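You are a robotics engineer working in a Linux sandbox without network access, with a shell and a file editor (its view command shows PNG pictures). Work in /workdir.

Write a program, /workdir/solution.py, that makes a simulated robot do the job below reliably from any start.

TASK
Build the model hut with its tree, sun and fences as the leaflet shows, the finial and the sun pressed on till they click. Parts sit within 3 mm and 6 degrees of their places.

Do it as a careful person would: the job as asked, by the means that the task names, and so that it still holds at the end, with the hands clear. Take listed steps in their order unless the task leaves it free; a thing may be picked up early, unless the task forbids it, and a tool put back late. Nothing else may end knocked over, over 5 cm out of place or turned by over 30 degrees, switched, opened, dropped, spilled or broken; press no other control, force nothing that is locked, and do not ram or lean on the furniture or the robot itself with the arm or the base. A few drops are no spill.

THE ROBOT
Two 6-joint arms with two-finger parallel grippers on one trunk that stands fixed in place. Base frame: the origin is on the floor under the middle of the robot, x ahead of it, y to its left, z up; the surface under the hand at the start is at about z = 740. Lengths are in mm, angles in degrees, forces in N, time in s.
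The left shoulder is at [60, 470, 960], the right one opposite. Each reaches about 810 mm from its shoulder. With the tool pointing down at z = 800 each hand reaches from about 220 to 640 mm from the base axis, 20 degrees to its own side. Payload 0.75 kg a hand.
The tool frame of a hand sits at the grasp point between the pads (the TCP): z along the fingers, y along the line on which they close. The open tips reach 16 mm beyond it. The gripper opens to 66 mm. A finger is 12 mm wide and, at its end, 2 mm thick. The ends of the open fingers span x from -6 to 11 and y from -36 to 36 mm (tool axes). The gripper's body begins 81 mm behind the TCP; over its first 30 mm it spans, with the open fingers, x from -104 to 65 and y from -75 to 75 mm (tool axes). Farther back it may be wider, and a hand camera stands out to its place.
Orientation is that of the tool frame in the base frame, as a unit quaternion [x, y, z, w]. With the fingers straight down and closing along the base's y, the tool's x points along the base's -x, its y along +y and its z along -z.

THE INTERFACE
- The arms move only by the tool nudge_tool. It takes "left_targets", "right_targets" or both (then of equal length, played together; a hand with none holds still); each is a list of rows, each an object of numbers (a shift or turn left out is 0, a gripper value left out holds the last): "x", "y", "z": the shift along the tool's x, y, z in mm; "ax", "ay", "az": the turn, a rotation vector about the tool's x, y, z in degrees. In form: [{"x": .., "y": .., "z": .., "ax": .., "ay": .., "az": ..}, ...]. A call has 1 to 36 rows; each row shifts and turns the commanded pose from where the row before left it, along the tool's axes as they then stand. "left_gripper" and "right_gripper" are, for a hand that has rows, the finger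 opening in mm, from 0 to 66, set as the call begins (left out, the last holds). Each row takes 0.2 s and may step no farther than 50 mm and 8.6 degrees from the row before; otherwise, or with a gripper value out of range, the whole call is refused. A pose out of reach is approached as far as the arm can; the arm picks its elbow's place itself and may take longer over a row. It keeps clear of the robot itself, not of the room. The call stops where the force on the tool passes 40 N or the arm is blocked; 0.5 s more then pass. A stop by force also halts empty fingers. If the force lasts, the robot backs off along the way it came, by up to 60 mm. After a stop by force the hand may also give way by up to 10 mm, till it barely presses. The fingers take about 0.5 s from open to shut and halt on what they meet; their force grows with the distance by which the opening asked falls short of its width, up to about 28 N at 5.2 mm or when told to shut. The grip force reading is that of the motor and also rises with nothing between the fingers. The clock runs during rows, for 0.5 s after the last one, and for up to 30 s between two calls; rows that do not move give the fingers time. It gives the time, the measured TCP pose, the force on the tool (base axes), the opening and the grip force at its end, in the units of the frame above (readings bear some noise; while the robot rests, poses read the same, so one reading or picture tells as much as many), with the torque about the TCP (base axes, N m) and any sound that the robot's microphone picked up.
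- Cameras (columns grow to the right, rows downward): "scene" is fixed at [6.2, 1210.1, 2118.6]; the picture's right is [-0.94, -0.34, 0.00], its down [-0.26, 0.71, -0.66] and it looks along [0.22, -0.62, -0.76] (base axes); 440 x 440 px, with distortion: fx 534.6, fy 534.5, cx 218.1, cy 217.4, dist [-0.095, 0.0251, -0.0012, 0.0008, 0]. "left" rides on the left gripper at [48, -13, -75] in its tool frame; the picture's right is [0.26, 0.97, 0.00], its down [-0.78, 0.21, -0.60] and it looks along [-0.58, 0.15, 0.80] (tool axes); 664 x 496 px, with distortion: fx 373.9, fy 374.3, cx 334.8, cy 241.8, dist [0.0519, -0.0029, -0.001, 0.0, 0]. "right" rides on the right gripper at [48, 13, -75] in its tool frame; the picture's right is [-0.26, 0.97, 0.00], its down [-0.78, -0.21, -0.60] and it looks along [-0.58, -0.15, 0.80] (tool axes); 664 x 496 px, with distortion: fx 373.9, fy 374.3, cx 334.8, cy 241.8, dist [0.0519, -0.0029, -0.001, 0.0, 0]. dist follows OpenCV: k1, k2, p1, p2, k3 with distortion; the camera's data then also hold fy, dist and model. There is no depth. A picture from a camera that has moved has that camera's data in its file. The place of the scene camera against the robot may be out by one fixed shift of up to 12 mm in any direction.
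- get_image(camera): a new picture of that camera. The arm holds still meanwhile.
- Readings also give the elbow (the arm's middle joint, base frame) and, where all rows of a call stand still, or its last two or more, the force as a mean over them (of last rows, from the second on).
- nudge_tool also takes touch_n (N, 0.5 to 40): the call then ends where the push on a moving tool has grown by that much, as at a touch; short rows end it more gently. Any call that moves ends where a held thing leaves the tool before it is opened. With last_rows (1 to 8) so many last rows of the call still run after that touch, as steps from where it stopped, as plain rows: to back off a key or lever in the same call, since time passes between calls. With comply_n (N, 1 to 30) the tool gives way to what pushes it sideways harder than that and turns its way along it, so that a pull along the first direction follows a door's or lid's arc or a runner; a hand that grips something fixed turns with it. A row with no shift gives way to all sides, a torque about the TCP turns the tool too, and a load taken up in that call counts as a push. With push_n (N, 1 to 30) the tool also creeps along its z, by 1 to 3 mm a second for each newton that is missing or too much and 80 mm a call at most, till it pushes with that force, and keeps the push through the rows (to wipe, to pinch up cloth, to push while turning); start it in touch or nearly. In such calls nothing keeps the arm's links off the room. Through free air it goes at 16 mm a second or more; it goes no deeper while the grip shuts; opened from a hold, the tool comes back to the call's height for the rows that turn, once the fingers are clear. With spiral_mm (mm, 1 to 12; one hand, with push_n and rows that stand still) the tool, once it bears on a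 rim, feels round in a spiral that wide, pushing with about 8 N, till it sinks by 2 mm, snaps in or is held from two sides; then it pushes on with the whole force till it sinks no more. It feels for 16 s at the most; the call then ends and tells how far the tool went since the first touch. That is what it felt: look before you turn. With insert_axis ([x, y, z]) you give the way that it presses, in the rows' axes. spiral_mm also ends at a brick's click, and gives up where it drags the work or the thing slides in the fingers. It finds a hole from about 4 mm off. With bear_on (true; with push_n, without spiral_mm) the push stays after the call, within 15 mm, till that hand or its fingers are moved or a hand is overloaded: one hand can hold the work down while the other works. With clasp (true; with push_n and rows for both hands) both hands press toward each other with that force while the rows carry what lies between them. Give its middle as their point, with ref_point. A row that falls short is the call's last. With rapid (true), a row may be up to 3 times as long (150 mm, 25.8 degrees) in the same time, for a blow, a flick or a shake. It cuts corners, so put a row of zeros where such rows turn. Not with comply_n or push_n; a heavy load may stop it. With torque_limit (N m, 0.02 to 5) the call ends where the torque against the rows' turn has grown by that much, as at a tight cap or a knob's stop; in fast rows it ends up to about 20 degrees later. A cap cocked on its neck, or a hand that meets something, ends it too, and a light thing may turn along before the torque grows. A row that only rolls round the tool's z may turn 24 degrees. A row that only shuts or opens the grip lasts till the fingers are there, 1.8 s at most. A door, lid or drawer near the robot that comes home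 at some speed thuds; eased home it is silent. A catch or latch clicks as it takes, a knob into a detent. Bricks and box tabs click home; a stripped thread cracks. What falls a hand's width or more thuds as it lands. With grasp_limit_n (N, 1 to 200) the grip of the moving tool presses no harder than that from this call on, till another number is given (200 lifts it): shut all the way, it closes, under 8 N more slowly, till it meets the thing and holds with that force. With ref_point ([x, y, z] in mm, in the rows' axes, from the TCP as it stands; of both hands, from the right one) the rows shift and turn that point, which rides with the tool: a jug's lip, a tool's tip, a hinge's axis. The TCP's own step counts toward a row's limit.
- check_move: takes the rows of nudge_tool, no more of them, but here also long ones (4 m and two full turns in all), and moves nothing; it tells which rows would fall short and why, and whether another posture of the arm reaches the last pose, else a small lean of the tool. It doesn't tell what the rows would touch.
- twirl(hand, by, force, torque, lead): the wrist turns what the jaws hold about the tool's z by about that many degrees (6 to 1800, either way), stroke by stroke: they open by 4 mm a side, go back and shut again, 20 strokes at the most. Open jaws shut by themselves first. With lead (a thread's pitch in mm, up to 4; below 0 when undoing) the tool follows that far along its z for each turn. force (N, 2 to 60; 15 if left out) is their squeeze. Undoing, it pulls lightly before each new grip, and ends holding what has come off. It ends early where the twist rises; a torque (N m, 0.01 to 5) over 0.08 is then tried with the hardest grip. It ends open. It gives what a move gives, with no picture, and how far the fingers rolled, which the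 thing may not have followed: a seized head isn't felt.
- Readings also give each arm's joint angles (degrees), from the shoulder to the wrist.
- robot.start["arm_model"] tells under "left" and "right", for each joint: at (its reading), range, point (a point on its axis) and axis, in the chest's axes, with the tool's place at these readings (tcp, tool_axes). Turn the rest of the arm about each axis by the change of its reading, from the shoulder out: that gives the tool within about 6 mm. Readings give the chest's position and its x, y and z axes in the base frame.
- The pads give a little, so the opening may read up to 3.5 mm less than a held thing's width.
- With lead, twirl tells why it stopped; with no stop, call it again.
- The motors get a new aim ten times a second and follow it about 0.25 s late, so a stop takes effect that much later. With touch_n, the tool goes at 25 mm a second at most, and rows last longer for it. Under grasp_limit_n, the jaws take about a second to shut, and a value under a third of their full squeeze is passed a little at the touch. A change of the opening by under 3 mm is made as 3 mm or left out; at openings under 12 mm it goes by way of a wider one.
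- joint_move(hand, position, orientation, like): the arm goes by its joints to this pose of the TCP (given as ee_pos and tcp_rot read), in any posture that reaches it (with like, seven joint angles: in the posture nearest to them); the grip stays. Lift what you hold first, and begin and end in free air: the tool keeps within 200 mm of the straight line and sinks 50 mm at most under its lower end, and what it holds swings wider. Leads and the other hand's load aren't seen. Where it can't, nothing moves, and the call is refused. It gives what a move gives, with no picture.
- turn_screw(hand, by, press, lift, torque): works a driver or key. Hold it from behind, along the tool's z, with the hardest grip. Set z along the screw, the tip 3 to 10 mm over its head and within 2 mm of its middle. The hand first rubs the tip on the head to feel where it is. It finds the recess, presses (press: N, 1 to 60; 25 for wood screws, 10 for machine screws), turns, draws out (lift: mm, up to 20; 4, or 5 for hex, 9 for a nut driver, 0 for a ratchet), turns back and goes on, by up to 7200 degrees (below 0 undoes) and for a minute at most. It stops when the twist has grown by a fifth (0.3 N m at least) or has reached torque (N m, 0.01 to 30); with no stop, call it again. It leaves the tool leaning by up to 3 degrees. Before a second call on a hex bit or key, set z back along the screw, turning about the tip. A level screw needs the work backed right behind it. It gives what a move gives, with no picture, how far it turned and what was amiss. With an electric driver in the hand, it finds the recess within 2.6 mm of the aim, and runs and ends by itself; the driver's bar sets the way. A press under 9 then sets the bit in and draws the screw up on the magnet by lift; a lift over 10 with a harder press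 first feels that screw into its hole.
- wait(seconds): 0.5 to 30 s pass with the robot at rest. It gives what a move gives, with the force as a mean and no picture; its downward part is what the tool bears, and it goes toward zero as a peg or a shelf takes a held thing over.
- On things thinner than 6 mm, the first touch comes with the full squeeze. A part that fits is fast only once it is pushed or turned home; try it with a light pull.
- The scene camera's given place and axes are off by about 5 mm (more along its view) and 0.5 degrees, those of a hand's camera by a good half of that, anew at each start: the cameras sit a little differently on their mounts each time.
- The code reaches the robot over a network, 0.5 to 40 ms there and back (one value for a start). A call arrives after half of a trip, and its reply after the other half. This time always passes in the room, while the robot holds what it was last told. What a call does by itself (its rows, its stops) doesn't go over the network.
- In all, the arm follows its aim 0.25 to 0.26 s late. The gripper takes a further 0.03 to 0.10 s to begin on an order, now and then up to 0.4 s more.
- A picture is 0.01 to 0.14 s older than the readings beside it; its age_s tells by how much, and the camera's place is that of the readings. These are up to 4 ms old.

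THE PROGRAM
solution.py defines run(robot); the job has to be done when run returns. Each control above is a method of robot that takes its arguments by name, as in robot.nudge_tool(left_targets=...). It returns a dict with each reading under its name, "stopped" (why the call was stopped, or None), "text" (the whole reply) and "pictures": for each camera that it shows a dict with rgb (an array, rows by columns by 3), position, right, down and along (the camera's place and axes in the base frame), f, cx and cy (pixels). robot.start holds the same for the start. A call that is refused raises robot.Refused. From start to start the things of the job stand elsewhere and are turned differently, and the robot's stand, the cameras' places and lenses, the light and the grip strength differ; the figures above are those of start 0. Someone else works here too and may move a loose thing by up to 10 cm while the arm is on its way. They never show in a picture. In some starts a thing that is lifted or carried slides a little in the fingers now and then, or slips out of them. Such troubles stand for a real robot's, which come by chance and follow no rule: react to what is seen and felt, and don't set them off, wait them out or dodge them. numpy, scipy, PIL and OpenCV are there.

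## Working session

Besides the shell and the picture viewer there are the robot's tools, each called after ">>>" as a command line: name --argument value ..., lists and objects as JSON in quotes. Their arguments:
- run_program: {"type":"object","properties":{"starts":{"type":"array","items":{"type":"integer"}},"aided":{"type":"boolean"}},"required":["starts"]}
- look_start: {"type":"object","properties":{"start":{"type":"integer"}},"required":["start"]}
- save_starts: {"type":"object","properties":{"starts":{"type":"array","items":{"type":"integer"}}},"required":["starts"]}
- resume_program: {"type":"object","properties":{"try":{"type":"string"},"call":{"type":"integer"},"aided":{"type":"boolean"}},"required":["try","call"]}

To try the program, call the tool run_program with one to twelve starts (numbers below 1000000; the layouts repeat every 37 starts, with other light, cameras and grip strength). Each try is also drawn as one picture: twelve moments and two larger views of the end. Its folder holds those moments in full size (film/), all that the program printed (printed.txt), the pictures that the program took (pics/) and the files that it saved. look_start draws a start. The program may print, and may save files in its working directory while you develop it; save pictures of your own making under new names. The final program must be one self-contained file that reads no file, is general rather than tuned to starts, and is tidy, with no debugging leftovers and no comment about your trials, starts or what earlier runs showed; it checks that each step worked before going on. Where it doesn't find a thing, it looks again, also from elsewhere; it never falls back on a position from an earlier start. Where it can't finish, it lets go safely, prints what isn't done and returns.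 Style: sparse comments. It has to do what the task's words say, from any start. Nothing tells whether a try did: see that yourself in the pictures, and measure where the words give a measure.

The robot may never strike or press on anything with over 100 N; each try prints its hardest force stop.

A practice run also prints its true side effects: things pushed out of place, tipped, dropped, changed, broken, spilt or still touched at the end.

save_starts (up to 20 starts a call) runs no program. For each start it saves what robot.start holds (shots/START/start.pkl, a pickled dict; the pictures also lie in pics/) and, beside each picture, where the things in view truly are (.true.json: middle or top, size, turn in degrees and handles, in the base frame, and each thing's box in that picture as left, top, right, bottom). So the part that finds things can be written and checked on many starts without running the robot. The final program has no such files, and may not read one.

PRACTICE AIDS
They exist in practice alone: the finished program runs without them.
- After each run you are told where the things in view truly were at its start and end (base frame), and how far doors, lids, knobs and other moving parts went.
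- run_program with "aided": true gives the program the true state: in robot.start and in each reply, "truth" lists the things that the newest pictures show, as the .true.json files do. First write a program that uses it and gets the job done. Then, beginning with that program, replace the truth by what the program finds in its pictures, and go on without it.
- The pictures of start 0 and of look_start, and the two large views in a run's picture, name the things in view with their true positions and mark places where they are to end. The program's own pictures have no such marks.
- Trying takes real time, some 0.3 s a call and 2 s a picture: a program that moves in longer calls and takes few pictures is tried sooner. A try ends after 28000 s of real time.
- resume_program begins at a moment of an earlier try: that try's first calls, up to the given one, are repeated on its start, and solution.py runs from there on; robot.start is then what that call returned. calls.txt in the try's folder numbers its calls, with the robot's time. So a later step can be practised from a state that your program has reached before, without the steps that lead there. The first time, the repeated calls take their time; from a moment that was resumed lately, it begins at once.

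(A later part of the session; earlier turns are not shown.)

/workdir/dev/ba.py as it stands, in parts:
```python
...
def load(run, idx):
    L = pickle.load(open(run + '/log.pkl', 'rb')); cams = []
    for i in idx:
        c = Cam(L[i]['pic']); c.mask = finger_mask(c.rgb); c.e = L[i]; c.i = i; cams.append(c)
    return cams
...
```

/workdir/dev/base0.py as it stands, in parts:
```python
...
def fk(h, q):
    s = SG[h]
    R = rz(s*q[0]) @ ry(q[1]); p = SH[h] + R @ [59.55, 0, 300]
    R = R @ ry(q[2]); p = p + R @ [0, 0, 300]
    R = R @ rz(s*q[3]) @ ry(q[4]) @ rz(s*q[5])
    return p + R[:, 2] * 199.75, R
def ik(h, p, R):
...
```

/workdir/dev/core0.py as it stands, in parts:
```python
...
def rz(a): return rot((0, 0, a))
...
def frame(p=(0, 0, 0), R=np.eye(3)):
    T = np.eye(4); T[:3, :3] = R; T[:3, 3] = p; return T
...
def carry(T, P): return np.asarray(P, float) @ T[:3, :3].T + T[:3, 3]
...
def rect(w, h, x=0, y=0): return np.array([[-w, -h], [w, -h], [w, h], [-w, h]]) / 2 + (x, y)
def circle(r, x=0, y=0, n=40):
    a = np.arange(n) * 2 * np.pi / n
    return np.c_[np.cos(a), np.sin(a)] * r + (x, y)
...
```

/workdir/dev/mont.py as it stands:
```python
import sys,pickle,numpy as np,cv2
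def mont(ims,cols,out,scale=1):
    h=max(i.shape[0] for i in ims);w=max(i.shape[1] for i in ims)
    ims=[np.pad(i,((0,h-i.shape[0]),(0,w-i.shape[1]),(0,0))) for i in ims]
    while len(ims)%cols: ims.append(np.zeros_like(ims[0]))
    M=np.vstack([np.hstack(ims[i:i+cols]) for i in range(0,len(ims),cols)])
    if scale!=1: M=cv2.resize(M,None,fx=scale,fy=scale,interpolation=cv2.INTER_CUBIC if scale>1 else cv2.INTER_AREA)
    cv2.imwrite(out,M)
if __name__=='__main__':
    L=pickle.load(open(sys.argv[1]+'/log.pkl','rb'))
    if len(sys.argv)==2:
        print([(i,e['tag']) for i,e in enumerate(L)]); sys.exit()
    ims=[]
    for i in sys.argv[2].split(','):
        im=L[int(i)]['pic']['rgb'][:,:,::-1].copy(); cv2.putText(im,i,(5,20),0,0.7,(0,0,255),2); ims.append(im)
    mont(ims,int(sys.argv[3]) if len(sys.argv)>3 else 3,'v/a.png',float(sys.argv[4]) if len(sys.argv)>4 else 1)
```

View /workdir/start0/pics/000_scene.png

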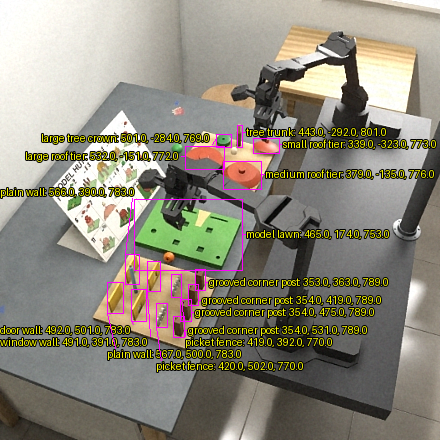

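```bash
cd /workdir; python3 dev/mont.py runs/006_start0 0,1,2,3,4,5 3; cat > dev/fric.py <<'E'
import sys,pickle; sys.path.insert(0,'dev')
from base0 import *
rec=pickle.load(open('runs/006_start0/rec.pkl','rb'))
for tag,q,r in rec:
    qm=ik('left',np.array(r['left_ee_pos']),Rot.from_quat(r['left_tcp_rot']).as_matrix())
    if tag=='arrive': q0=qm; print()
    print(tag[:4], '%.1f'%r['t'], 'lag',qm-q,'pos',qm-q0,'F',r['left_force'])
E
python3 dev/fric.py
```

```text
arri 4.8 lag [-0.1  -0.61 -0.39 -0.23  0.35  0.07] pos [0. 0. 0. 0. 0. 0.] F [1.9, -1.0, 3.3]
wait 6.3 lag [-0.07 -0.56 -0.25 -0.23  0.16  0.1 ] pos [ 0.02  0.06  0.13 -0.   -0.19  0.03] F [2.1, -0.8, 4.1]
wait 7.8 lag [-0.07 -0.5  -0.25 -0.2   0.2   0.09] pos [ 0.03  0.11  0.14  0.04 -0.15  0.02] F [1.5, 0.6, 2.9]
wait 9.3 lag [-0.06 -0.41 -0.26 -0.27  0.26  0.01] pos [ 0.04  0.21  0.13 -0.04 -0.08 -0.06] F [0.5, -0.2, 2.6]
wait 10.8 lag [-0.05 -0.41 -0.17 -0.27  0.18  0.03] pos [ 0.05  0.2   0.22 -0.04 -0.17 -0.04] F [0.3, -0.5, 2.7]
step 11.6 lag [-0.14 -0.34 -0.14 -0.19  0.17 -0.09] pos [ 0.06  0.52  0.05  0.2  -0.02 -0.01] F [-3.8, 2.8, 0.5]
step 12.3 lag [-0.09 -0.53  0.14 -0.46 -0.08 -0.15] pos [ 0.21  0.58  0.13  0.08 -0.13  0.08] F [-3.0, 3.5, 0.9]
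step 13.0 lag [-0.14 -0.51  0.26 -0.37 -0.14  0.13] pos [ 0.26  0.86  0.05  0.31 -0.04  0.51] F [-7.5, 4.6, -1.1]
step 13.7 lag [-0.2  -0.54  0.42 -0.4  -0.14 -0.02] pos [0.3  1.07 0.01 0.43 0.12 0.51] F [-7.2, 6.2, -0.8]
step 14.4 lag [-0.21 -0.44  0.26 -0.43  0.04 -0.13] pos [ 0.39  1.43 -0.35  0.55  0.44  0.55] F [-8.4, 5.6, -1.5]
step 15.1 lag [-0.14 -0.66  0.48 -0.58 -0.16 -0.22] pos [ 0.56  1.45 -0.33  0.56  0.4   0.61] F [-6.4, 5.2, -0.4]
step 15.8 lag [-0.09 -0.44  0.24 -0.56  0.1   0.05] pos [ 0.71  1.92 -0.77  0.72  0.8   1.03] F [-6.5, 5.0, -1.2]
step 16.6 lag [-0.03 -0.63  0.61 -0.55 -0.21  0.15] pos [ 0.87  1.98 -0.61  0.89  0.64  1.28] F [-7.1, 6.0, -0.2]
step 17.4 lag [-0.17 -0.27  0.08 -0.26  0.22 -0.08] pos [ 0.83  2.59 -1.34  1.32  1.23  1.2 ] F [-8.8, 6.4, -1.0]
step 18.1 lag [-0.17 -0.41  0.23 -0.49  0.15 -0.21] pos [ 0.93  2.7  -1.38  1.25  1.3   1.22] F [-6.9, 5.8, 0.5]
wait 19.6 lag [-0.16 -0.44  0.29 -0.41 -0.02 -0.24] pos [ 0.94  2.67 -1.32  1.32  1.13  1.19] F [-6.2, 5.3, 0.4]
wait 21.1 lag [-0.11 -0.43  0.26 -0.41 -0.01 -0.18] pos [ 0.99  2.68 -1.35  1.32  1.14  1.25] F [-5.5, 4.9, 0.1]
step 21.8 lag [-0.01 -0.15  0.02 -0.26  0.16 -0.03] pos [ 0.99  2.71 -1.39  1.32  1.16  1.25] F [-6.8, 5.4, -0.7]
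step 22.5 lag [ 0.1   0.08 -0.15 -0.11  0.3   0.13] pos [ 1.    2.69 -1.37  1.32  1.15  1.26] F [-1.4, -0.9, 0.6]
step 23.2 lag [ 0.17  0.43 -0.5  -0.19  0.57  0.18] pos [ 0.97  2.79 -1.51  1.09  1.28  1.16] F [0.5, -0.3, -0.2]
step 23.9 lag [ 0.32  0.6  -0.38 -0.24  0.31  0.45] pos [ 1.02  2.71 -1.19  0.9   0.86  1.28] F [5.8, -4.4, 1.7]
step 24.7 lag [ 0.17  0.93 -0.61  0.06  0.48  0.3 ] pos [ 0.77  2.79 -1.22  1.05  0.88  0.98] F [5.7, -4.9, 0.8]
step 25.4 lag [ 0.27  1.12 -0.34 -0.18  0.23  0.22] pos [ 0.77  2.73 -0.75  0.65  0.48  0.75] F [7.4, -5.7, 0.8]
step 26.1 lag [ 0.24  1.34 -0.5  -0.04  0.36  0.14] pos [ 0.64  2.7  -0.71  0.65  0.47  0.52] F [6.3, -5.1, -1.0]
step 26.8 lag [ 0.08  1.6  -0.71  0.11  0.52  0.13] pos [ 0.38  2.71 -0.72  0.64  0.47  0.36] F [3.7, -3.7, -1.5]
step 27.5 lag [ 0.08  1.84 -0.69  0.25  0.46  0.19] pos [ 0.28  2.7  -0.5   0.64  0.26  0.27] F [8.7, -6.3, -0.2]
step 28.2 lag [ 0.19  1.77 -0.64 -0.18  0.49  0.24] pos [ 0.29  2.39 -0.25  0.05  0.14  0.17] F [9.4, -6.0, -0.6]
step 28.9 lag [ 0.23  1.99 -0.81 -0.04  0.66  0.29] pos [ 0.23  2.35 -0.23  0.05  0.16  0.07] F [6.4, -5.3, -2.3]
step 29.6 lag [ 0.17  1.86 -0.86 -0.28  0.67  0.21] pos [ 0.07  1.97 -0.08 -0.35  0.03 -0.16] F [9.8, -7.2, -1.4]
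step 30.4 lag [ 0.17  1.62 -0.57 -0.25  0.49  0.31] pos [-0.03  1.48  0.42 -0.47 -0.31 -0.21] F [9.6, -7.2, -0.5]
step 31.1 lag [ 0.2   1.65 -0.65 -0.02  0.6   0.36] pos [-0.1   1.26  0.53 -0.39 -0.35 -0.31] F [8.7, -7.1, -0.6]
step 31.8 lag [ 0.18  1.86 -0.76 -0.31  0.58  0.18] pos [-0.23  1.22  0.63 -0.82 -0.51 -0.64] F [8.9, -6.7, -0.8]
step 32.5 lag [ 0.29  1.94 -0.84 -0.31  0.71  0.41] pos [-0.21  1.05  0.75 -0.98 -0.53 -0.56] F [8.7, -6.7, -0.7]
step 33.2 lag [ 0.24  2.05 -1.01 -0.2   0.85  0.31] pos [-0.36  0.92  0.78 -1.02 -0.55 -0.81] F [7.5, -4.7, -2.6]
step 33.9 lag [ 0.21  1.55 -0.32 -0.17  0.18  0.38] pos [-0.49  0.16  1.67 -1.13 -1.37 -0.89] F [9.0, -6.4, -0.6]
step 34.6 lag [ 0.07  1.71 -0.4   0.06  0.14  0.26] pos [-0.73  0.08  1.79 -1.05 -1.55 -1.16] F [6.3, -4.5, -2.7]
step 35.3 lag [ 0.11  1.7  -0.54 -0.21  0.37  0.14] pos [-0.79 -0.18  1.85 -1.48 -1.47 -1.43] F [9.9, -6.9, -0.4]
wait 36.9 lag [ 0.11  1.54 -0.37 -0.25  0.26  0.16] pos [-0.79 -0.35  2.01 -1.52 -1.58 -1.41] F [7.7, -6.3, -0.3]
wait 38.4 lag [ 0.13  1.51 -0.36 -0.25  0.29  0.18] pos [-0.77 -0.38  2.03 -1.52 -1.56 -1.39] F [7.8, -5.1, -1.3]
step 39.1 lag [-0.01  1.19 -0.05 -0.16  0.02 -0.09] pos [-0.81 -0.45  2.14 -1.28 -1.67 -1.51] F [3.4, -2.1, -2.1]
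step 39.8 lag [-0.11  0.93  0.14 -0.31 -0.11 -0.24] pos [-0.81 -0.46  2.13 -1.28 -1.66 -1.51] F [2.7, -2.8, -2.0]
step 40.5 lag [-0.04  0.68  0.26 -0.43 -0.06  0.23] pos [-0.64 -0.46  2.05 -1.25 -1.46 -0.89] F [-1.7, 1.6, -3.3]
step 41.2 lag [-0.1   0.48  0.21 -0.27  0.14  0.1 ] pos [-0.6  -0.41  1.8  -0.93 -1.11 -0.87] F [-5.3, 3.2, -2.2]
step 41.9 lag [-0.19  0.17  0.46 -0.46 -0.12 -0.02] pos [-0.59 -0.47  1.85 -0.97 -1.21 -0.83] F [-3.3, 2.2, -1.1]
step 42.7 lag [-0.19 -0.04  0.4  -0.25 -0.14 -0.21] pos [-0.49 -0.43  1.58 -0.62 -1.09 -0.88] F [-7.1, 4.5, -2.0]
step 43.5 lag [-0.18 -0.26  0.38 -0.4  -0.1  -0.25] pos [-0.38 -0.4   1.36 -0.62 -0.9  -0.77] F [-4.8, 4.5, -0.6]
step 44.4 lag [-0.15 -0.36  0.37 -0.24 -0.05 -0.02] pos [-0.25 -0.25  1.16 -0.31 -0.7  -0.39] F [-8.3, 6.7, -1.5]
step 45.1 lag [-0.13 -0.39  0.38 -0.36 -0.11 -0.06] pos [-0.13 -0.03  0.96 -0.27 -0.61 -0.28] F [-8.0, 6.4, -1.6]
step 45.8 lag [-0.2  -0.31  0.18 -0.39  0.13 -0.23] pos [-0.11  0.3   0.57 -0.15 -0.22 -0.3 ] F [-7.9, 6.5, -1.9]
step 46.5 lag [-0.17 -0.38  0.11 -0.62  0.22 -0.22] pos [ 0.03  0.48  0.3  -0.23  0.02 -0.14] F [-7.6, 6.7, -1.0]
step 47.2 lag [-0.19 -0.52  0.31 -0.34  0.06 -0.08] pos [0.11 0.59 0.3  0.2  0.01 0.15] F [-7.6, 5.9, -1.2]
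step 47.9 lag [-0.25 -0.46  0.36 -0.29 -0.06 -0.16] pos [0.14 0.9  0.14 0.39 0.04 0.22] F [-8.4, 6.0, -0.7]
step 48.6 lag [-0.25 -0.45  0.32 -0.4  -0.13 -0.43] pos [ 0.25  1.17 -0.09  0.43  0.12  0.1 ] F [-8.4, 6.4, -1.6]
wait 50.1 lag [-0.2  -0.37  0.26 -0.4  -0.15 -0.38] pos [ 0.3   1.24 -0.15  0.43  0.1   0.15] F [-6.3, 5.9, -0.4]
wait 51.7 lag [-0.16 -0.37  0.21 -0.4  -0.1  -0.35] pos [ 0.34  1.24 -0.2   0.43  0.15  0.18] F [-6.1, 4.4, 0.4]

arri 54.1 lag [ 0.12 -0.15 -0.88 -0.53  0.91  0.2 ] pos [0. 0. 0. 0. 0. 0.] F [1.7, -2.1, 3.4]
wait 55.6 lag [ 0.14 -0.09 -0.78 -0.54  0.72  0.11] pos [ 0.03  0.07  0.1  -0.   -0.19 -0.09] F [1.7, -2.1, 4.1]
wait 57.1 lag [ 0.17 -0.07 -0.74 -0.68  0.76  0.24] pos [ 0.05  0.09  0.14 -0.15 -0.16  0.04] F [0.6, -0.9, 1.8]
wait 58.6 lag [ 0.18 -0.07 -0.64 -0.7   0.66  0.28] pos [ 0.07  0.09  0.24 -0.17 -0.25  0.08] F [0.6, -0.6, 1.1]
wait 60.1 lag [ 0.15 -0.01 -0.61 -0.57  0.67  0.07] pos [ 0.03  0.14  0.27 -0.03 -0.25 -0.13] F [1.5, -0.4, 2.6]
step 60.9 lag [ 0.06 -0.18 -0.41 -0.65  0.37  0.03] pos [ 0.04  0.23  0.27  0.03 -0.39 -0.02] F [-3.4, 2.9, 1.5]
step 61.6 lag [-0.04 -0.22 -0.14 -0.62  0.4  -0.17] pos [ 0.05  0.44  0.34  0.22 -0.22 -0.07] F [-1.9, 2.2, 1.4]
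step 62.3 lag [-0.11 -0.13 -0.01 -0.47  0.22 -0.27] pos [ 0.08  0.77  0.27  0.51 -0.24 -0.02] F [-2.6, 4.4, 2.0]
step 63.0 lag [-0.22 -0.06  0.06 -0.29  0.11 -0.44] pos [ 0.06  1.09  0.14  0.84 -0.2  -0.04] F [-8.1, 11.4, -1.2]
step 63.7 lag [-0.14 -0.15  0.25 -0.41 -0.02  0.07] pos [ 0.24  1.25  0.13  0.87 -0.18  0.62] F [-8.1, 10.6, -0.4]
step 64.4 lag [-0.1  -0.25  0.31 -0.59 -0.05  0.21] pos [ 0.38  1.41 -0.01  0.84 -0.06  0.92] F [-6.3, 8.7, -0.1]
step 65.1 lag [-0.05  0.04 -0.28 -0.82  0.66  0.31] pos [ 0.53  1.94 -0.8   0.76  0.8   1.17] F [-8.6, 10.3, -1.4]
step 65.8 lag [ 0.01  0.03 -0.27 -0.94  0.57  0.2 ] pos [ 0.69  2.19 -0.99  0.79  0.85  1.2 ] F [-5.5, 7.5, 0.7]
step 66.5 lag [-0.03  0.03 -0.21 -0.85  0.46  0.04] pos [ 0.76  2.43 -1.12  1.03  0.89  1.19] F [-7.5, 10.4, -0.2]
step 67.3 lag [-0.13  0.08 -0.35 -0.64  0.57 -0.17] pos [ 0.75  2.73 -1.47  1.39  1.16  1.13] F [-8.5, 11.1, -0.8]
wait 68.8 lag [-0.11  0.14 -0.44 -0.65  0.61 -0.15] pos [ 0.77  2.79 -1.56  1.39  1.19  1.15] F [-7.1, 8.9, -0.5]
wait 70.3 lag [-0.1   0.18 -0.49 -0.65  0.62 -0.13] pos [ 0.78  2.83 -1.61  1.38  1.21  1.17] F [-4.2, 5.7, 0.1]
step 71.0 lag [-0.02  0.36 -0.54 -0.42  0.63  0.07] pos [ 0.76  2.76 -1.46  1.47  1.06  1.23] F [-5.6, 6.1, -0.5]
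step 71.7 lag [ 0.1   0.67 -0.72 -0.29  0.7   0.27] pos [ 0.78  2.82 -1.44  1.45  0.98  1.27] F [5.0, -5.5, 2.4]
step 72.4 lag [ 0.21  0.91 -0.85 -0.5   0.71  0.36] pos [ 0.79  2.82 -1.37  1.09  0.85  1.21] F [4.7, -5.8, 1.7]
step 73.1 lag [ 0.25  1.15 -0.99 -0.53  0.79  0.54] pos [ 0.73  2.8  -1.31  0.91  0.78  1.24] F [3.1, -4.1, 1.6]
step 73.8 lag [ 0.24  1.39 -1.16 -0.47  0.98  0.75] pos [ 0.63  2.79 -1.28  0.81  0.81  1.3 ] F [5.6, -6.5, 0.8]
step 74.6 lag [ 0.19  1.61 -0.94 -0.36  0.81  0.21] pos [ 0.48  2.76 -0.86  0.77  0.5   0.61] F [7.2, -9.3, 0.2]
step 75.3 lag [ 0.23  1.9  -1.24 -0.17  1.01  0.27] pos [ 0.41  2.81 -0.96  0.82  0.55  0.52] F [5.5, -7.3, -1.0]
step 76.0 lag [ 0.31  2.13 -1.02 -0.65  0.98  0.38] pos [ 0.4   2.78 -0.54  0.19  0.36  0.48] F [8.7, -10.5, -0.8]
step 76.7 lag [ 0.29  2.3  -0.42 -0.71  0.35  0.48] pos [ 0.28  2.7   0.26 -0.03 -0.41  0.44] F [10.2, -12.0, -1.2]
step 77.4 lag [ 0.33  2.26 -0.62 -0.54  0.53  0.54] pos [ 0.21  2.42  0.26 -0.01 -0.39  0.34] F [9.0, -11.6, -1.7]
step 78.1 lag [ 0.27  2.38 -0.67 -0.42  0.58  0.18] pos [ 0.06  2.29  0.41 -0.03 -0.48 -0.17] F [6.6, -7.7, -3.3]
step 78.8 lag [ 0.2   2.48 -0.94 -0.43  0.79  0.18] pos [-0.12  2.13  0.34 -0.2  -0.43 -0.31] F [8.6, -10.7, -1.7]
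step 79.5 lag [ 0.18  2.48 -1.   -0.26  0.75  0.17] pos [-0.24  1.88  0.48 -0.17 -0.61 -0.47] F [9.3, -12.5, -1.4]
step 80.2 lag [ 0.07  2.47 -0.95 -0.11  0.82  0.28] pos [-0.44  1.62  0.74 -0.18 -0.7  -0.52] F [9.4, -11.9, -1.2]
step 81.0 lag [ 0.07  2.4  -0.74 -0.01  0.53 -0.24] pos [-0.55  1.3   1.14 -0.22 -1.13 -1.19] F [8.9, -11.3, -1.4]
step 81.7 lag [ 0.1   2.19 -0.4  -0.01  0.38 -0.09] pos [-0.62  0.84  1.68 -0.37 -1.43 -1.19] F [9.7, -11.7, -0.6]
step 82.4 lag [ 0.15  2.26 -0.5  -0.15  0.48  0.27] pos [-0.67  0.67  1.78 -0.67 -1.48 -0.98] F [8.9, -11.8, -1.5]
step 83.1 lag [ 0.13  2.32 -0.53 -0.42  0.35  0.13] pos [-0.79  0.47  1.95 -1.09 -1.77 -1.27] F [10.1, -11.6, -1.2]
step 83.8 lag [ 0.21  2.34 -0.58 -0.62  0.46  0.67] pos [-0.81  0.24  2.1  -1.44 -1.8  -0.88] F [7.4, -9.5, -2.2]
step 84.5 lag [ 0.15  2.24 -0.54 -0.35  0.29  0.09] pos [-0.97 -0.11  2.34 -1.32 -2.12 -1.61] F [9.3, -11.6, -0.1]
wait 86.0 lag [ 0.13  2.19 -0.5  -0.34  0.29  0.07] pos [-0.98 -0.15  2.38 -1.31 -2.12 -1.63] F [8.4, -10.6, -0.9]
wait 87.5 lag [ 0.1   2.14 -0.47 -0.32  0.31  0.03] pos [-1.01 -0.21  2.41 -1.29 -2.11 -1.67] F [7.2, -9.9, -0.5]
step 88.2 lag [ 0.01  1.88 -0.24 -0.48  0.15 -0.11] pos [-1.   -0.22  2.44 -1.29 -2.12 -1.66] F [5.8, -7.3, -1.3]
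step 89.0 lag [-0.09  1.59  0.01 -0.63 -0.01 -0.25] pos [-1.   -0.26  2.49 -1.3  -2.13 -1.65] F [6.7, -7.1, -1.3]
step 89.7 lag [-0.2   1.39  0.1  -0.28 -0.08 -0.43] pos [-1.02 -0.21  2.38 -0.8  -2.05 -1.67] F [3.0, -3.4, -2.0]
step 90.4 lag [-0.17  1.11  0.26 -0.55  0.25  0.2 ] pos [-0.88 -0.23  2.34 -0.92 -1.57 -0.9 ] F [-4.8, 5.3, -2.0]
step 91.1 lag [-0.05  0.79  0.45 -0.78  0.06  0.32] pos [-0.66 -0.31  2.33 -1.   -1.61 -0.63] F [-4.8, 6.4, -2.9]
step 91.8 lag [-0.11  0.57  0.53 -0.76  0.06  0.24] pos [-0.63 -0.28  2.21 -0.83 -1.45 -0.56] F [-4.2, 7.1, -2.4]
step 92.5 lag [-0.15  0.39  0.52 -0.71  0.09  0.03] pos [-0.57 -0.21  2.   -0.63 -1.28 -0.62] F [-3.2, 4.3, -1.9]
step 93.4 lag [-0.18  0.09 -0.11 -0.48  0.49  0.02] pos [-0.5  -0.26  1.17 -0.25 -0.72 -0.48] F [-6.2, 8.3, -0.6]
step 94.1 lag [-0.08 -0.17  0.11 -0.71  0.34 -0.04] pos [-0.3  -0.26  1.19 -0.33 -0.73 -0.39] F [-6.2, 6.6, 0.7]
step 94.8 lag [-0.18 -0.11  0.13 -0.62  0.21 -0.15] pos [-0.3   0.04  1.01 -0.09 -0.71 -0.35] F [-8.9, 10.6, -0.8]
step 95.6 lag [-0.19 -0.16  0.16 -0.57  0.18 -0.17] pos [-0.2   0.24  0.84  0.11 -0.58 -0.22] F [-8.3, 10.6, -1.2]
step 96.3 lag [-0.14 -0.26  0.45 -0.55 -0.08 -0.23] pos [-0.06  0.4   0.93  0.29 -0.69 -0.13] F [-8.3, 10.1, -1.1]
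step 97.0 lag [-0.12 -0.08  0.19 -0.64  0.16  0.2 ] pos [ 0.07  0.82  0.47  0.34 -0.31  0.45] F [-8.7, 10.7, -0.9]
step 97.7 lag [-0.11 -0.18  0.29 -0.8   0.07  0.27] pos [ 0.17  0.97  0.37  0.33 -0.24  0.67] F [-7.7, 9.6, -0.8]
wait 99.2 lag [-0.05 -0.04  0.1  -0.83  0.12  0.34] pos [ 0.23  1.11  0.18  0.3  -0.2   0.74] F [-6.6, 8.0, -0.7]
wait 100.7 lag [-0.03  0.    0.   -0.84  0.18  0.36] pos [ 0.26  1.16  0.08  0.3  -0.14  0.76] F [-6.4, 7.9, 0.1]
```

View /workdir/v/a.png

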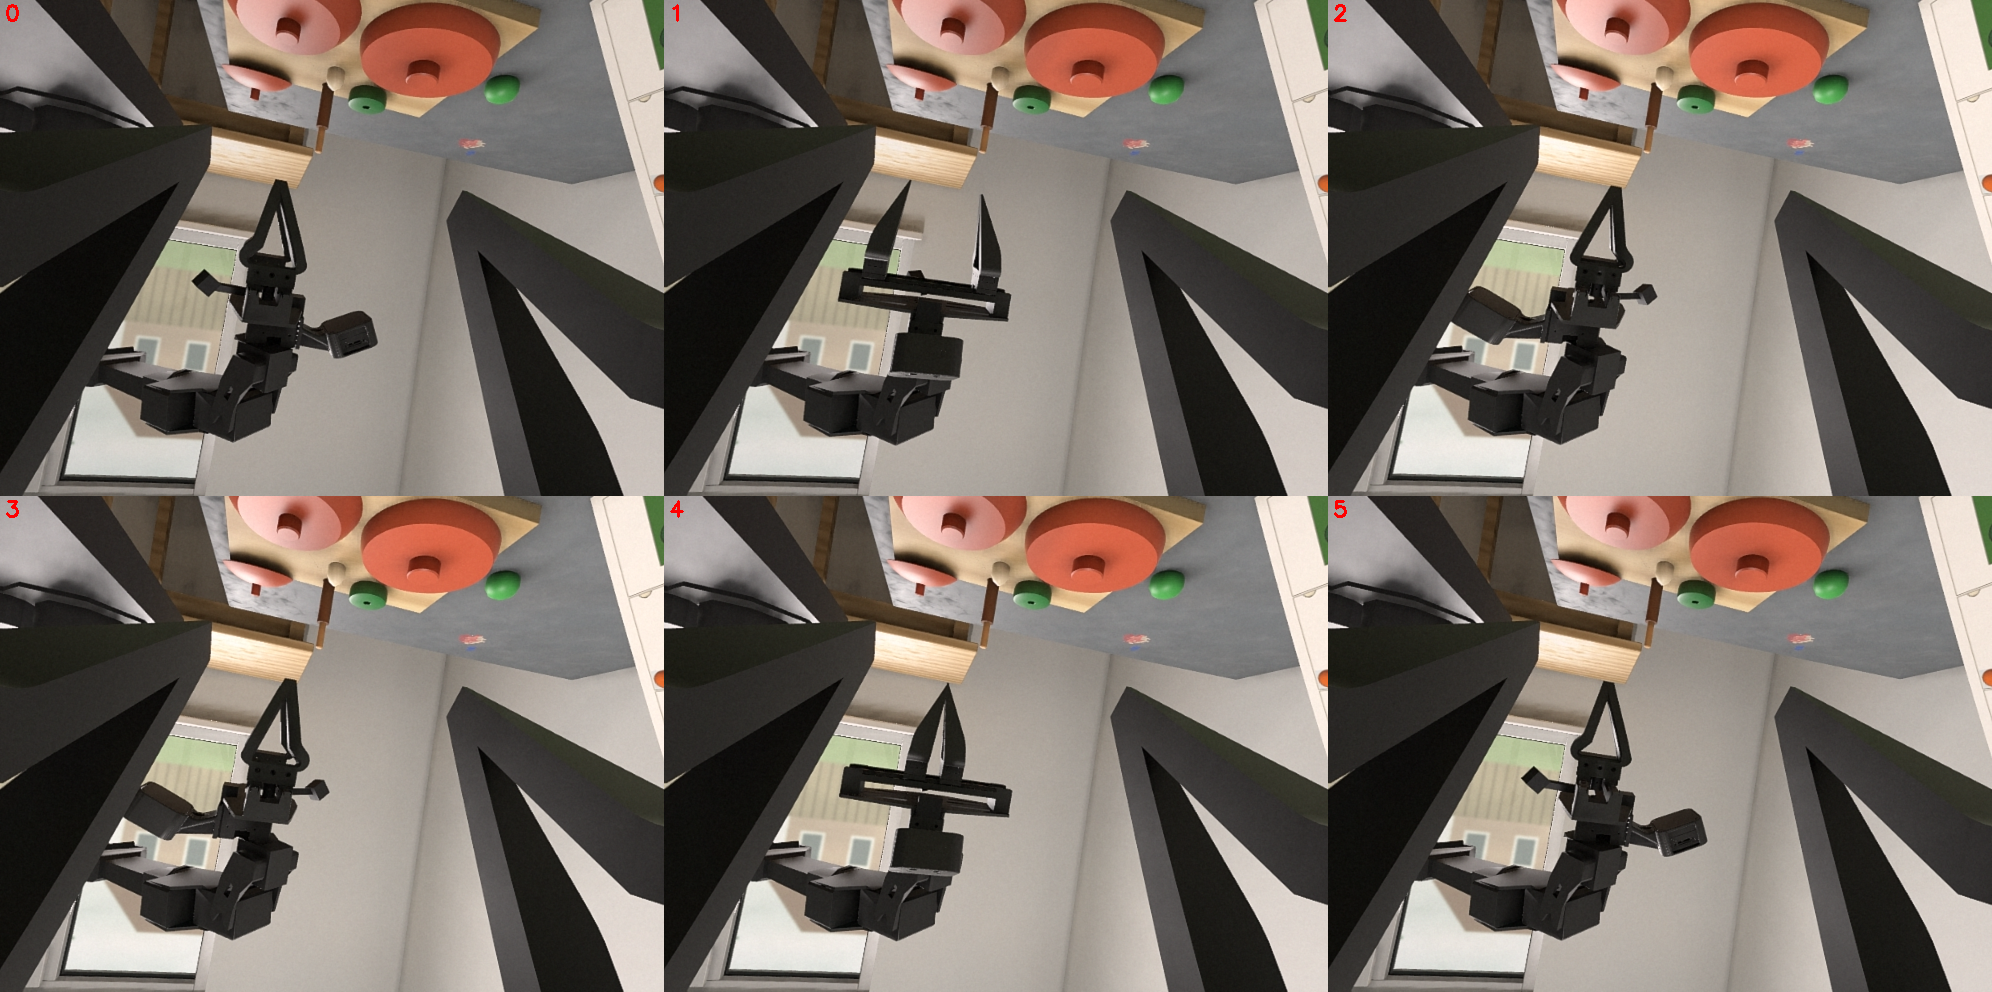

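```bash
cd /workdir; cat > dev/fric2.py <<'E'
import sys,pickle; sys.path.insert(0,'dev')
from base0 import *
rec=pickle.load(open('runs/006_start0/rec.pkl','rb'))
for tag,q,r in rec[:55]:
    p,R=fk('left',q)
    pm=np.array(r['left_ee_pos'])
    if tag=='arrive': p0=p; print()
    print(tag[:4], 'cmd',p-p0,'pos',pm-p0, r['left_joint angles'], r['left_tcp_rot'])
print(rec[3][2]['text'])
L=pickle.load(open('runs/006_start0/log.pkl','rb'))
print({k:v for k,v in L[7]['pic'].items() if k!='rgb'})
E
python3 dev/fric2.py
```

```text
arri cmd [0. 0. 0.] pos [2.1 0.4 6.8] [36.0, 24.0, 0.0, 86.2, -0.2, 69.3, 1.1] [0.3, 0.954, 0.0, 0.006]
wait cmd [0. 0. 0.] pos [1.9 0.3 5.7] [36.0, 24.0, 0.0, 86.4, -0.2, 69.1, 1.1] [0.3, 0.954, 0.0, 0.006]
wait cmd [0. 0. 0.] pos [1.6 0.3 5.2] [36.1, 24.0, 0.0, 86.4, -0.2, 69.1, 1.1] [0.3, 0.954, 0.0, 0.005]
wait cmd [0. 0. 0.] pos [1.5 0.6 4.5] [36.1, 24.1, 0.0, 86.5, -0.2, 69.1, 1.2] [0.301, 0.954, 0.001, 0.004]
wait cmd [0. 0. 0.] pos [1.3 0.6 4.1] [36.1, 24.1, 0.0, 86.5, -0.2, 69.0, 1.2] [0.301, 0.954, 0.001, 0.004]
step cmd [-0.53 -1.21 -1.02] pos [ 0.9 -0.1  2.4] [36.1, 24.3, 0.0, 86.5, -0.1, 69.1, 1.2] [0.3, 0.954, 0.0, 0.001]
step cmd [-1.06 -2.42 -2.05] pos [ 0.3 -0.7  1.5] [36.2, 24.4, 0.0, 86.5, -0.1, 69.1, 1.2] [0.301, 0.954, 0.001, 0.001]
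step cmd [-1.6  -3.63 -3.07] pos [-0.5 -1.5 -0.3] [36.3, 24.7, 0.0, 86.5, 0.1, 69.1, 1.6] [0.297, 0.955, 0.0, -0.002]
step cmd [-2.14 -4.83 -4.1 ] pos [-1.4 -1.8 -1.8] [36.3, 24.9, 0.0, 86.4, 0.2, 69.2, 1.6] [0.297, 0.955, 0.0, -0.005]
step cmd [-2.69 -6.03 -5.12] pos [-1.7 -2.9 -2.9] [36.4, 25.3, 0.0, 86.0, 0.4, 69.6, 1.6] [0.297, 0.955, 0.0, -0.008]
step cmd [-3.25 -7.23 -6.15] pos [-2.5 -4.  -3.2] [36.6, 25.3, 0.0, 86.0, 0.4, 69.6, 1.7] [0.298, 0.955, 0.0, -0.008]
step cmd [-3.81 -8.43 -7.18] pos [-3.2 -5.7 -4.8] [36.7, 25.7, 0.0, 85.7, 0.5, 69.8, 2.2] [0.295, 0.955, 0.0, -0.012]
step cmd [-4.38 -9.62 -8.21] pos [-4.6 -6.9 -6.1] [36.9, 25.9, 0.0, 85.7, 0.7, 69.8, 2.4] [0.294, 0.956, -0.001, -0.013]
step cmd [ -4.96 -10.82  -9.24] pos [-4.3 -8.5 -7.4] [36.9, 26.4, 0.0, 85.1, 1.0, 70.4, 2.4] [0.293, 0.956, -0.003, -0.018]
step cmd [ -5.54 -12.01 -10.27] pos [-4.8 -8.9 -8.1] [37.0, 26.5, 0.0, 85.1, 1.0, 70.4, 2.4] [0.294, 0.956, -0.002, -0.019]
wait cmd [ -5.54 -12.01 -10.27] pos [-4.7 -9.3 -8.1] [37.0, 26.6, 0.0, 85.0, 1.0, 70.4, 2.4] [0.294, 0.956, -0.003, -0.018]
wait cmd [ -5.54 -12.01 -10.27] pos [-4.9 -9.7 -8.1] [37.0, 26.6, 0.0, 84.9, 1.0, 70.4, 2.4] [0.294, 0.956, -0.003, -0.018]
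step cmd [ -4.96 -10.82  -9.24] pos [-4.8 -9.8 -8.1] [37.0, 26.6, 0.0, 84.9, 1.0, 70.4, 2.4] [0.294, 0.956, -0.003, -0.018]
step cmd [-4.38 -9.62 -8.21] pos [-4.9 -9.8 -8.1] [37.0, 26.6, 0.0, 84.9, 1.0, 70.4, 2.4] [0.294, 0.956, -0.003, -0.018]
step cmd [-3.81 -8.43 -7.18] pos [-4.1 -9.1 -8.2] [37.0, 26.6, 0.0, 84.9, 0.8, 70.4, 2.4] [0.295, 0.955, -0.001, -0.018]
step cmd [-3.25 -7.23 -6.15] pos [-4.1 -8.8 -9.1] [37.0, 26.6, 0.0, 85.1, 0.8, 70.1, 2.4] [0.295, 0.955, 0.0, -0.016]
step cmd [-2.69 -6.03 -5.12] pos [-3.2 -7.6 -9.6] [36.8, 26.6, 0.0, 85.2, 0.8, 70.0, 2.2] [0.295, 0.955, -0.001, -0.017]
step cmd [-2.14 -4.83 -4.1 ] pos [ -3.3  -5.9 -11.4] [36.8, 26.6, 0.0, 85.6, 0.4, 69.6, 1.8] [0.298, 0.954, 0.002, -0.016]
step cmd [-1.6  -3.63 -3.07] pos [ -2.8  -5.  -11.4] [36.6, 26.6, 0.0, 85.7, 0.4, 69.6, 1.7] [0.299, 0.954, 0.002, -0.016]
step cmd [-1.06 -2.42 -2.05] pos [ -1.5  -3.3 -11.4] [36.4, 26.6, 0.0, 85.7, 0.4, 69.6, 1.5] [0.298, 0.954, 0.002, -0.016]
step cmd [-0.53 -1.21 -1.02] pos [ -1.4  -2.4 -12.4] [36.3, 26.5, 0.0, 85.9, 0.3, 69.4, 1.4] [0.298, 0.954, 0.002, -0.016]
step cmd [0. 0. 0.] pos [ -0.8  -0.6 -11.1] [36.3, 26.2, 0.0, 86.2, -0.1, 69.2, 1.3] [0.301, 0.954, 0.006, -0.013]
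step cmd [0.52 1.21 1.02] pos [ -0.6  -0.1 -10.9] [36.2, 26.2, 0.0, 86.2, -0.1, 69.2, 1.1] [0.301, 0.953, 0.006, -0.013]
step cmd [1.03 2.43 2.04] pos [ 1.   1.9 -8.6] [36.1, 25.9, 0.0, 86.3, -0.6, 69.2, 1.0] [0.303, 0.953, 0.008, -0.009]
step cmd [1.54 3.64 3.06] pos [ 0.9  3.4 -7.1] [36.0, 25.4, 0.0, 86.8, -0.6, 68.8, 0.9] [0.303, 0.953, 0.008, -0.006]
step cmd [2.04 4.86 4.08] pos [ 0.9  3.8 -5.9] [35.9, 25.2, 0.0, 86.9, -0.7, 68.8, 0.8] [0.303, 0.953, 0.007, -0.005]
step cmd [2.54 6.08 5.1 ] pos [ 2.4  5.7 -6. ] [35.8, 25.1, 0.0, 87.0, -1.1, 68.6, 0.6] [0.306, 0.952, 0.01, -0.003]
step cmd [3.02 7.3  6.12] pos [ 2.3  6.2 -5.2] [35.8, 24.9, 0.0, 87.1, -1.2, 68.6, 0.5] [0.306, 0.952, 0.011, -0.002]
step cmd [3.51 8.53 7.13] pos [ 3.1  7.3 -4.3] [35.6, 24.8, 0.0, 87.2, -1.2, 68.6, 0.3] [0.307, 0.952, 0.011, -0.001]
step cmd [3.98 9.75 8.15] pos [ 3.   9.1 -2.6] [35.5, 24.0, 0.0, 88.0, -1.3, 67.8, 0.2] [0.307, 0.952, 0.01, 0.005]
step cmd [ 4.45 10.98  9.16] pos [ 4.  10.4 -2.5] [35.3, 24.0, 0.0, 88.1, -1.3, 67.7, 0.0] [0.307, 0.952, 0.009, 0.006]
step cmd [ 4.92 12.21 10.17] pos [ 4.8 12.1 -0.7] [35.2, 23.6, 0.0, 88.3, -1.7, 67.6, -0.2] [0.31, 0.951, 0.012, 0.008]
wait cmd [ 4.92 12.21 10.17] pos [ 4.6 12.4 -0.2] [35.2, 23.5, 0.0, 88.4, -1.7, 67.6, -0.2] [0.31, 0.951, 0.012, 0.009]
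wait cmd [ 4.92 12.21 10.17] pos [ 4.4 12.3 -0. ] [35.2, 23.5, 0.0, 88.4, -1.7, 67.6, -0.2] [0.31, 0.951, 0.012, 0.009]
step cmd [ 4.45 10.98  9.16] pos [ 4. 12. -0.] [35.2, 23.5, 0.0, 88.4, -1.5, 67.6, -0.3] [0.31, 0.951, 0.01, 0.009]
step cmd [3.98 9.75 8.15] pos [ 4.  12.   0.1] [35.2, 23.4, 0.0, 88.4, -1.5, 67.6, -0.3] [0.31, 0.951, 0.01, 0.009]
step cmd [3.51 8.53 7.13] pos [ 3.  11.   0.5] [35.4, 23.4, 0.0, 88.4, -1.5, 67.7, 0.3] [0.306, 0.952, 0.01, 0.008]
step cmd [3.02 7.3  6.12] pos [2.3 9.9 1.3] [35.4, 23.4, 0.0, 88.2, -1.2, 68.0, 0.4] [0.305, 0.952, 0.008, 0.006]
step cmd [2.54 6.08 5.1 ] pos [2.4 9.8 1.5] [35.4, 23.4, 0.0, 88.2, -1.2, 68.0, 0.4] [0.305, 0.952, 0.008, 0.007]
step cmd [2.04 4.86 4.08] pos [2.1 7.7 2.5] [35.6, 23.4, 0.0, 88.0, -0.9, 68.0, 0.4] [0.305, 0.952, 0.005, 0.007]
step cmd [1.54 3.64 3.06] pos [2.  6.7 3.3] [35.7, 23.4, 0.0, 87.8, -0.9, 68.2, 0.5] [0.305, 0.952, 0.005, 0.007]
step cmd [1.03 2.43 2.04] pos [1.  4.9 3.1] [35.8, 23.6, 0.0, 87.6, -0.5, 68.4, 0.8] [0.302, 0.953, 0.003, 0.005]
step cmd [0.52 1.21 1.02] pos [0.8 3.7 2.3] [35.9, 23.8, 0.0, 87.4, -0.6, 68.5, 0.9] [0.302, 0.953, 0.003, 0.004]
step cmd [0. 0. 0.] pos [0.8 3.  1.6] [35.9, 24.2, 0.0, 86.9, -0.5, 69.0, 0.9] [0.302, 0.953, 0.003, 0.001]
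step cmd [-0.53 -1.21 -1.02] pos [0.7 2.1 1.5] [36.1, 24.3, 0.0, 86.8, -0.4, 69.1, 1.0] [0.302, 0.953, 0.004, 0.0]
step cmd [-1.06 -2.42 -2.05] pos [-0.6  0.5  0.6] [36.1, 24.4, 0.0, 86.7, 0.0, 69.1, 1.2] [0.299, 0.954, 0.001, -0.002]
step cmd [-1.6  -3.63 -3.07] pos [-0.8 -0.5 -1.1] [36.1, 24.8, 0.0, 86.4, 0.2, 69.3, 1.3] [0.298, 0.954, 0.0, -0.004]
step cmd [-2.14 -4.83 -4.1 ] pos [-0.8 -1.7 -2.1] [36.3, 25.0, 0.0, 86.3, 0.2, 69.4, 1.3] [0.3, 0.954, 0.0, -0.005]
wait cmd [-2.14 -4.83 -4.1 ] pos [-0.8 -2.2 -2.4] [36.4, 25.1, 0.0, 86.2, 0.2, 69.4, 1.3] [0.3, 0.954, 0.0, -0.005]
wait cmd [-2.14 -4.83 -4.1 ] pos [-0.9 -2.5 -2.2] [36.4, 25.1, 0.0, 86.1, 0.2, 69.4, 1.3] [0.3, 0.954, 0.0, -0.005]
t: 9.3
left_ee_pos: [431.5, 200.6, 904.5]
left_tcp_rot: [0.301, 0.954, 0.001, 0.004]
left_force: [0.5, -0.2, 2.6]
left_mean force: [0.59, 0.08, 2.83]
left_torque: [0.06, 0.17, 0.01]
left_finger_gap: 65.9
left_grasp_force: 0.0
left_joint angles: [36.1, 24.1, 0.0, 86.5, -0.2, 69.1, 1.2]
left_elbow: [202.8, 366.0, 1210.0]
right_ee_pos: [300.5, -300.1, 1047.4]
right_tcp_rot: [0.002, 1.0, 0.0, -0.007]
right_force: [2.6, 1.5, 1.1]
right_mean force: [3.33, 2.65, 0.58]
right_torque: [-0.13, 0.04, 0.01]
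right_finger_gap: 65.9
right_grasp_force: 0.0
right_joint angles: [34.9, -11.7, 0.0, 105.3, 0.5, 87.1, 35.0]
right_elbow: [58.1, -470.8, 1266.0]
left joints allow a turn about the tool's z of: [170.0, -170.0]
chest position: [-0.0, -0.0, 959.8]
chest axes: [[1.0, 0.0, 0.0], [0.0, 1.0, 0.0], [0.0, 0.0, 1.0]]
{'position': array([441.5, 220.6, 874.9]), 'right': array([-0.28,  0.96,  0.07]), 'down': array([0.77, 0.18, 0.61]), 'along': array([ 0.58,  0.23, -0.79]), 'f': 373.9, 'cx': 334.8, 'cy': 241.8, 'fy': 374.3, 'dist': array([ 0.05, -0.  , -0.  ,  0.  ,  0.  ]), 'model': 'radial', 'age_s': 0.035}
```

```bash
cd /workdir; cat > dev/lay.py <<'E'
import sys,json,pickle; sys.path.insert(0,'dev')
from core0 import *
def truth(s):
    out={}
    for c in ('scene','left','right'):
        import glob
        for f in glob.glob(f'shots/{s}/pics/*_{c}.true.json'):
            d=json.load(open(f))
            for t in (d if isinstance(d,list) else d.get('things',d)):
                k=(t['name'],tuple(np.round(t.get('middle',t.get('top')),0)))
                out[k]=t
    return list(out.values())
if __name__=='__main__':
    print(open(__import__('glob').glob('shots/0/pics/*scene.true.json')[0]).read()[:700])
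E
python3 dev/lay.py; cat dev/reach.py
```

```text
{"time_s": 0.0, "things": [{"name": "model lawn", "centre": [465.0, 174.0, 753.0], "size": [300.0, 200.0, 26.0], "yaw": 0.0, "tilt": 0, "foot_top_z": [740.0, 766.0], "box": [134, 199, 242, 270]}, {"name": "grooved corner post", "centre": [354.0, 531.0, 789.0], "size": [20.0, 20.0, 82.0], "yaw": -90.0, "tilt": 0, "foot_top_z": [748.0, 830.0], "box": [173, 316, 184, 337]}, {"name": "grooved corner post", "centre": [354.0, 475.0, 789.0], "size": [20.0, 20.0, 82.0], "yaw": -90.0, "tilt": 0, "foot_top_z": [748.0, 830.0], "box": [180, 299, 191, 321]}, {"name": "grooved corner post", "centre": [354.0, 419.0, 789.0], "size": [20.0, 20.0, 82.0], "yaw": -90.0, "tilt": 0, "foot_top_z": [748.0, 830.0], 
import json,sys; sys.path.insert(0,'dev')
from core0 import *
SH={'left':np.array([60,470,960.]),'right':np.array([60,-470,960.])}
def need(h,p,dirs,lim=585):
    for t in range(0,70,2):
        for d in dirs:
            z=np.r_[np.sin(np.radians(t))*d,-np.cos(np.radians(t))]
            if np.linalg.norm(p-200*z-SH[h])<lim: return t
    return 99
for s in range(37):
    t=json.load(open(f'shots/{s}/pics/000_scene.true.json'))['things']
    l=t[0]; T=frame(l['centre'][:2]+[766],rz(l['yaw'])); ex,ey=T[:2,0],T[:2,1]
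    any_=circle(1,n=24)
    posts=[need('left',carry(T,(-22+a*42,18+b*42,85)),[ex,-ex,ey,-ey]) for a in(-1,1) for b in(-1,1)]
    walls=[need('left',carry(T,(-22+a*42,18+b*42,140)),[ex,-ex] if a==0 else [ey,-ey]) for a,b in((0,1),(-1,0),(0,-1),(1,0))]
    fen=[need('left',carry(T,(-22+a*56,-80,50)),[ex,-ex]) for a in(-1,1)]
    pole=need('left',carry(T,(-128,72,180)),any_)
    roof=need('right',carry(T,(-22,18,165)),any_); tree=need('right',carry(T,(108,40,125)),any_)
    wr=[need('right',carry(T,(-22+a*42,18+b*42,140)),[ex,-ex] if a==0 else [ey,-ey]) for a,b in((0,1),(-1,0),(0,-1),(1,0))]
    print(s,[int(v) for v in l['centre'][:2]],int(l['yaw']),'posts',posts,'walls',walls,'fence',fen,'pole',pole,'roof',roof,'tree',tree,'| Rwalls',wr)
```

```bash
cd /workdir; cat > dev/lay.py <<'E'
import sys,json,pickle,glob; sys.path.insert(0,'dev')
from core0 import *
def truth(s):
    out={}
    for f in glob.glob(f'shots/{s}/pics/*.true.json'):
        for t in json.load(open(f))['things']: out[(t['name'],tuple(t['centre']))]=t
    return list(out.values())
if __name__=='__main__':
    ims=[]
    for s in range(37):
        T=truth(s); g=lambda n:[t for t in T if n in t['name']]
        l=g('lawn')[0]; W=g(' wall'); 
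        im=np.full((300,260,3),255,np.uint8); px=lambda P:np.int32(np.c_[(620-P[:,1])*.22,(760-P[:,0])*.22]*8)
        def poly(P,c): cv2.polylines(im,[px(P)],True,c,1,cv2.LINE_AA,3)
        TL=frame(l['centre'],rz(l['yaw']))
        f=lambda T,p:carry(T,np.c_[p,np.zeros(len(p))])
        poly(f(TL,rect(300,200)),(0,150,0)); poly(f(TL,rect(104,104,-22,18)),(0,150,0)); poly(f(TL,rect(174,6,-22,-80)),(0,0,0)); poly(f(TL,circle(9,108,40)),(0,80,120)); poly(f(TL,circle(6,-128,72)),(255,0,0))
        d=g('door')[0]; Tt=frame(d['centre'],rz(d['yaw']+90))@frame((-30,-55,0)); poly(f(Tt,rect(300,250)),(0,150,255))
        for t in T:
            if 'roof' in t['name'] or 'tree' in t['name'] or 'sun' in t['name'] or 'finial' in t['name']: poly(f(frame(t['centre']),circle(t['size'][0]/2)),(0,0,255) if 'roof' in t['name'] else (0,150,0))
        for y in (470,-470): poly(f(frame((60,y,0)),circle(570,n=90)),(200,200,200))
        cv2.putText(im,str(s),(2,14),0,.5,(0,0,0)); ims.append(im[:130])
        tr=g('trunk'); lr=g('large roof'); mr=g('medium')
        print(s,'lawn',l['centre'][:2],l['yaw'],'tray',Tt[:2,3].round(),d['yaw']+90,'L',lr and (lr[0]['centre'],lr[0]['yaw']),'M',mr and mr[0]['centre'],'K',tr and tr[0]['centre'][:2])
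    from mont import mont
    mont(ims,5,'v/a.png',1.5)
E
python3 dev/lay.py
```

```text
0 lawn [465.0, 174.0] 0.0 tray [462. 446.] 0.0 L ([532.0, -151.0, 772.0], -93.0) M [379.0, -135.0, 776.0] K [443.0, -292.0]
1 lawn [521.0, -7.0] -88.0 tray [496. 293.] -2.0 L ([584.0, -315.0, 772.0], -89.0) M [430.0, -309.0, 776.0] K [504.0, -462.0]
2 lawn [458.0, 32.0] 35.0 tray [459. 362.] 1.0 L ([535.0, -274.0, 772.0], -92.0) M [381.0, -261.0, 776.0] K [449.0, -417.0]
3 lawn [461.0, 76.0] -1.0 tray [449. 384.] -1.0 L ([545.0, -192.0, 772.0], -87.0) M [391.0, -192.0, 776.0] K [470.0, -342.0]
4 lawn [514.0, 46.0] -89.0 tray [500. 361.] 5.0 L ([584.0, -249.0, 772.0], -90.0) M [430.0, -241.0, 776.0] K [502.0, -395.0]
5 lawn [538.0, 78.0] -91.0 tray [498. 418.] -4.0 L ([582.0, -180.0, 772.0], -88.0) M [428.0, -177.0, 776.0] K [505.0, -329.0]
6 lawn [431.0, 132.0] 96.0 tray [446. 446.] -2.0 L ([534.0, -149.0, 772.0], -90.0) M [380.0, -141.0, 776.0] K [452.0, -295.0]
7 lawn [521.0, 17.0] -93.0 tray [461. 387.] 10.0 L ([538.0, -240.0, 772.0], -89.0) M [384.0, -236.0, 776.0] K [459.0, -388.0]
8 lawn [430.0, -12.0] 80.0 tray [410. 295.] 0.0 L ([484.0, -299.0, 772.0], -90.0) M [330.0, -291.0, 776.0] K [402.0, -445.0]
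9 lawn [457.0, 85.0] -86.0 tray [407. 409.] 2.0 L ([495.0, -191.0, 772.0], -94.0) M [342.0, -172.0, 776.0] K [403.0, -331.0]
10 lawn [490.0, 72.0] -89.0 tray [455. 411.] -5.0 L ([537.0, -177.0, 772.0], -91.0) M [383.0, -167.0, 776.0] K [453.0, -322.0]
11 lawn [455.0, 115.0] -8.0 tray [461. 419.] 4.0 L ([545.0, -182.0, 772.0], -98.0) M [394.0, -153.0, 776.0] K [444.0, -316.0]
12 lawn [469.0, 1.0] -78.0 tray [445. 371.] 4.0 L ([540.0, -288.0, 772.0], -96.0) M [388.0, -263.0, 776.0] K [443.0, -424.0]
13 lawn [460.0, 46.0] -160.0 tray [449. 363.] -5.0 L ([532.0, -278.0, 772.0], -95.0) M [380.0, -255.0, 776.0] K [437.0, -415.0]
14 lawn [441.0, -11.0] -3.0 tray [460. 334.] 9.0 L ([537.0, -253.0, 772.0], -89.0) M [383.0, -248.0, 776.0] K [458.0, -401.0]
15 lawn [528.0, 95.0] 92.0 tray [441. 422.] 1.0 L ([551.0, -169.0, 772.0], -92.0) M [397.0, -155.0, 776.0] K [464.0, -312.0]Traceback (most recent call last):
  File "/workdir/dev/lay.py", line 18, in <module>
    d=g('door')[0]; Tt=frame(d['centre'],rz(d['yaw']+90))@frame((-30,-55,0)); poly(f(Tt,rect(300,250)),(0,150,255))
      ~~~~~~~~~^^^
IndexError: list index out of range
```

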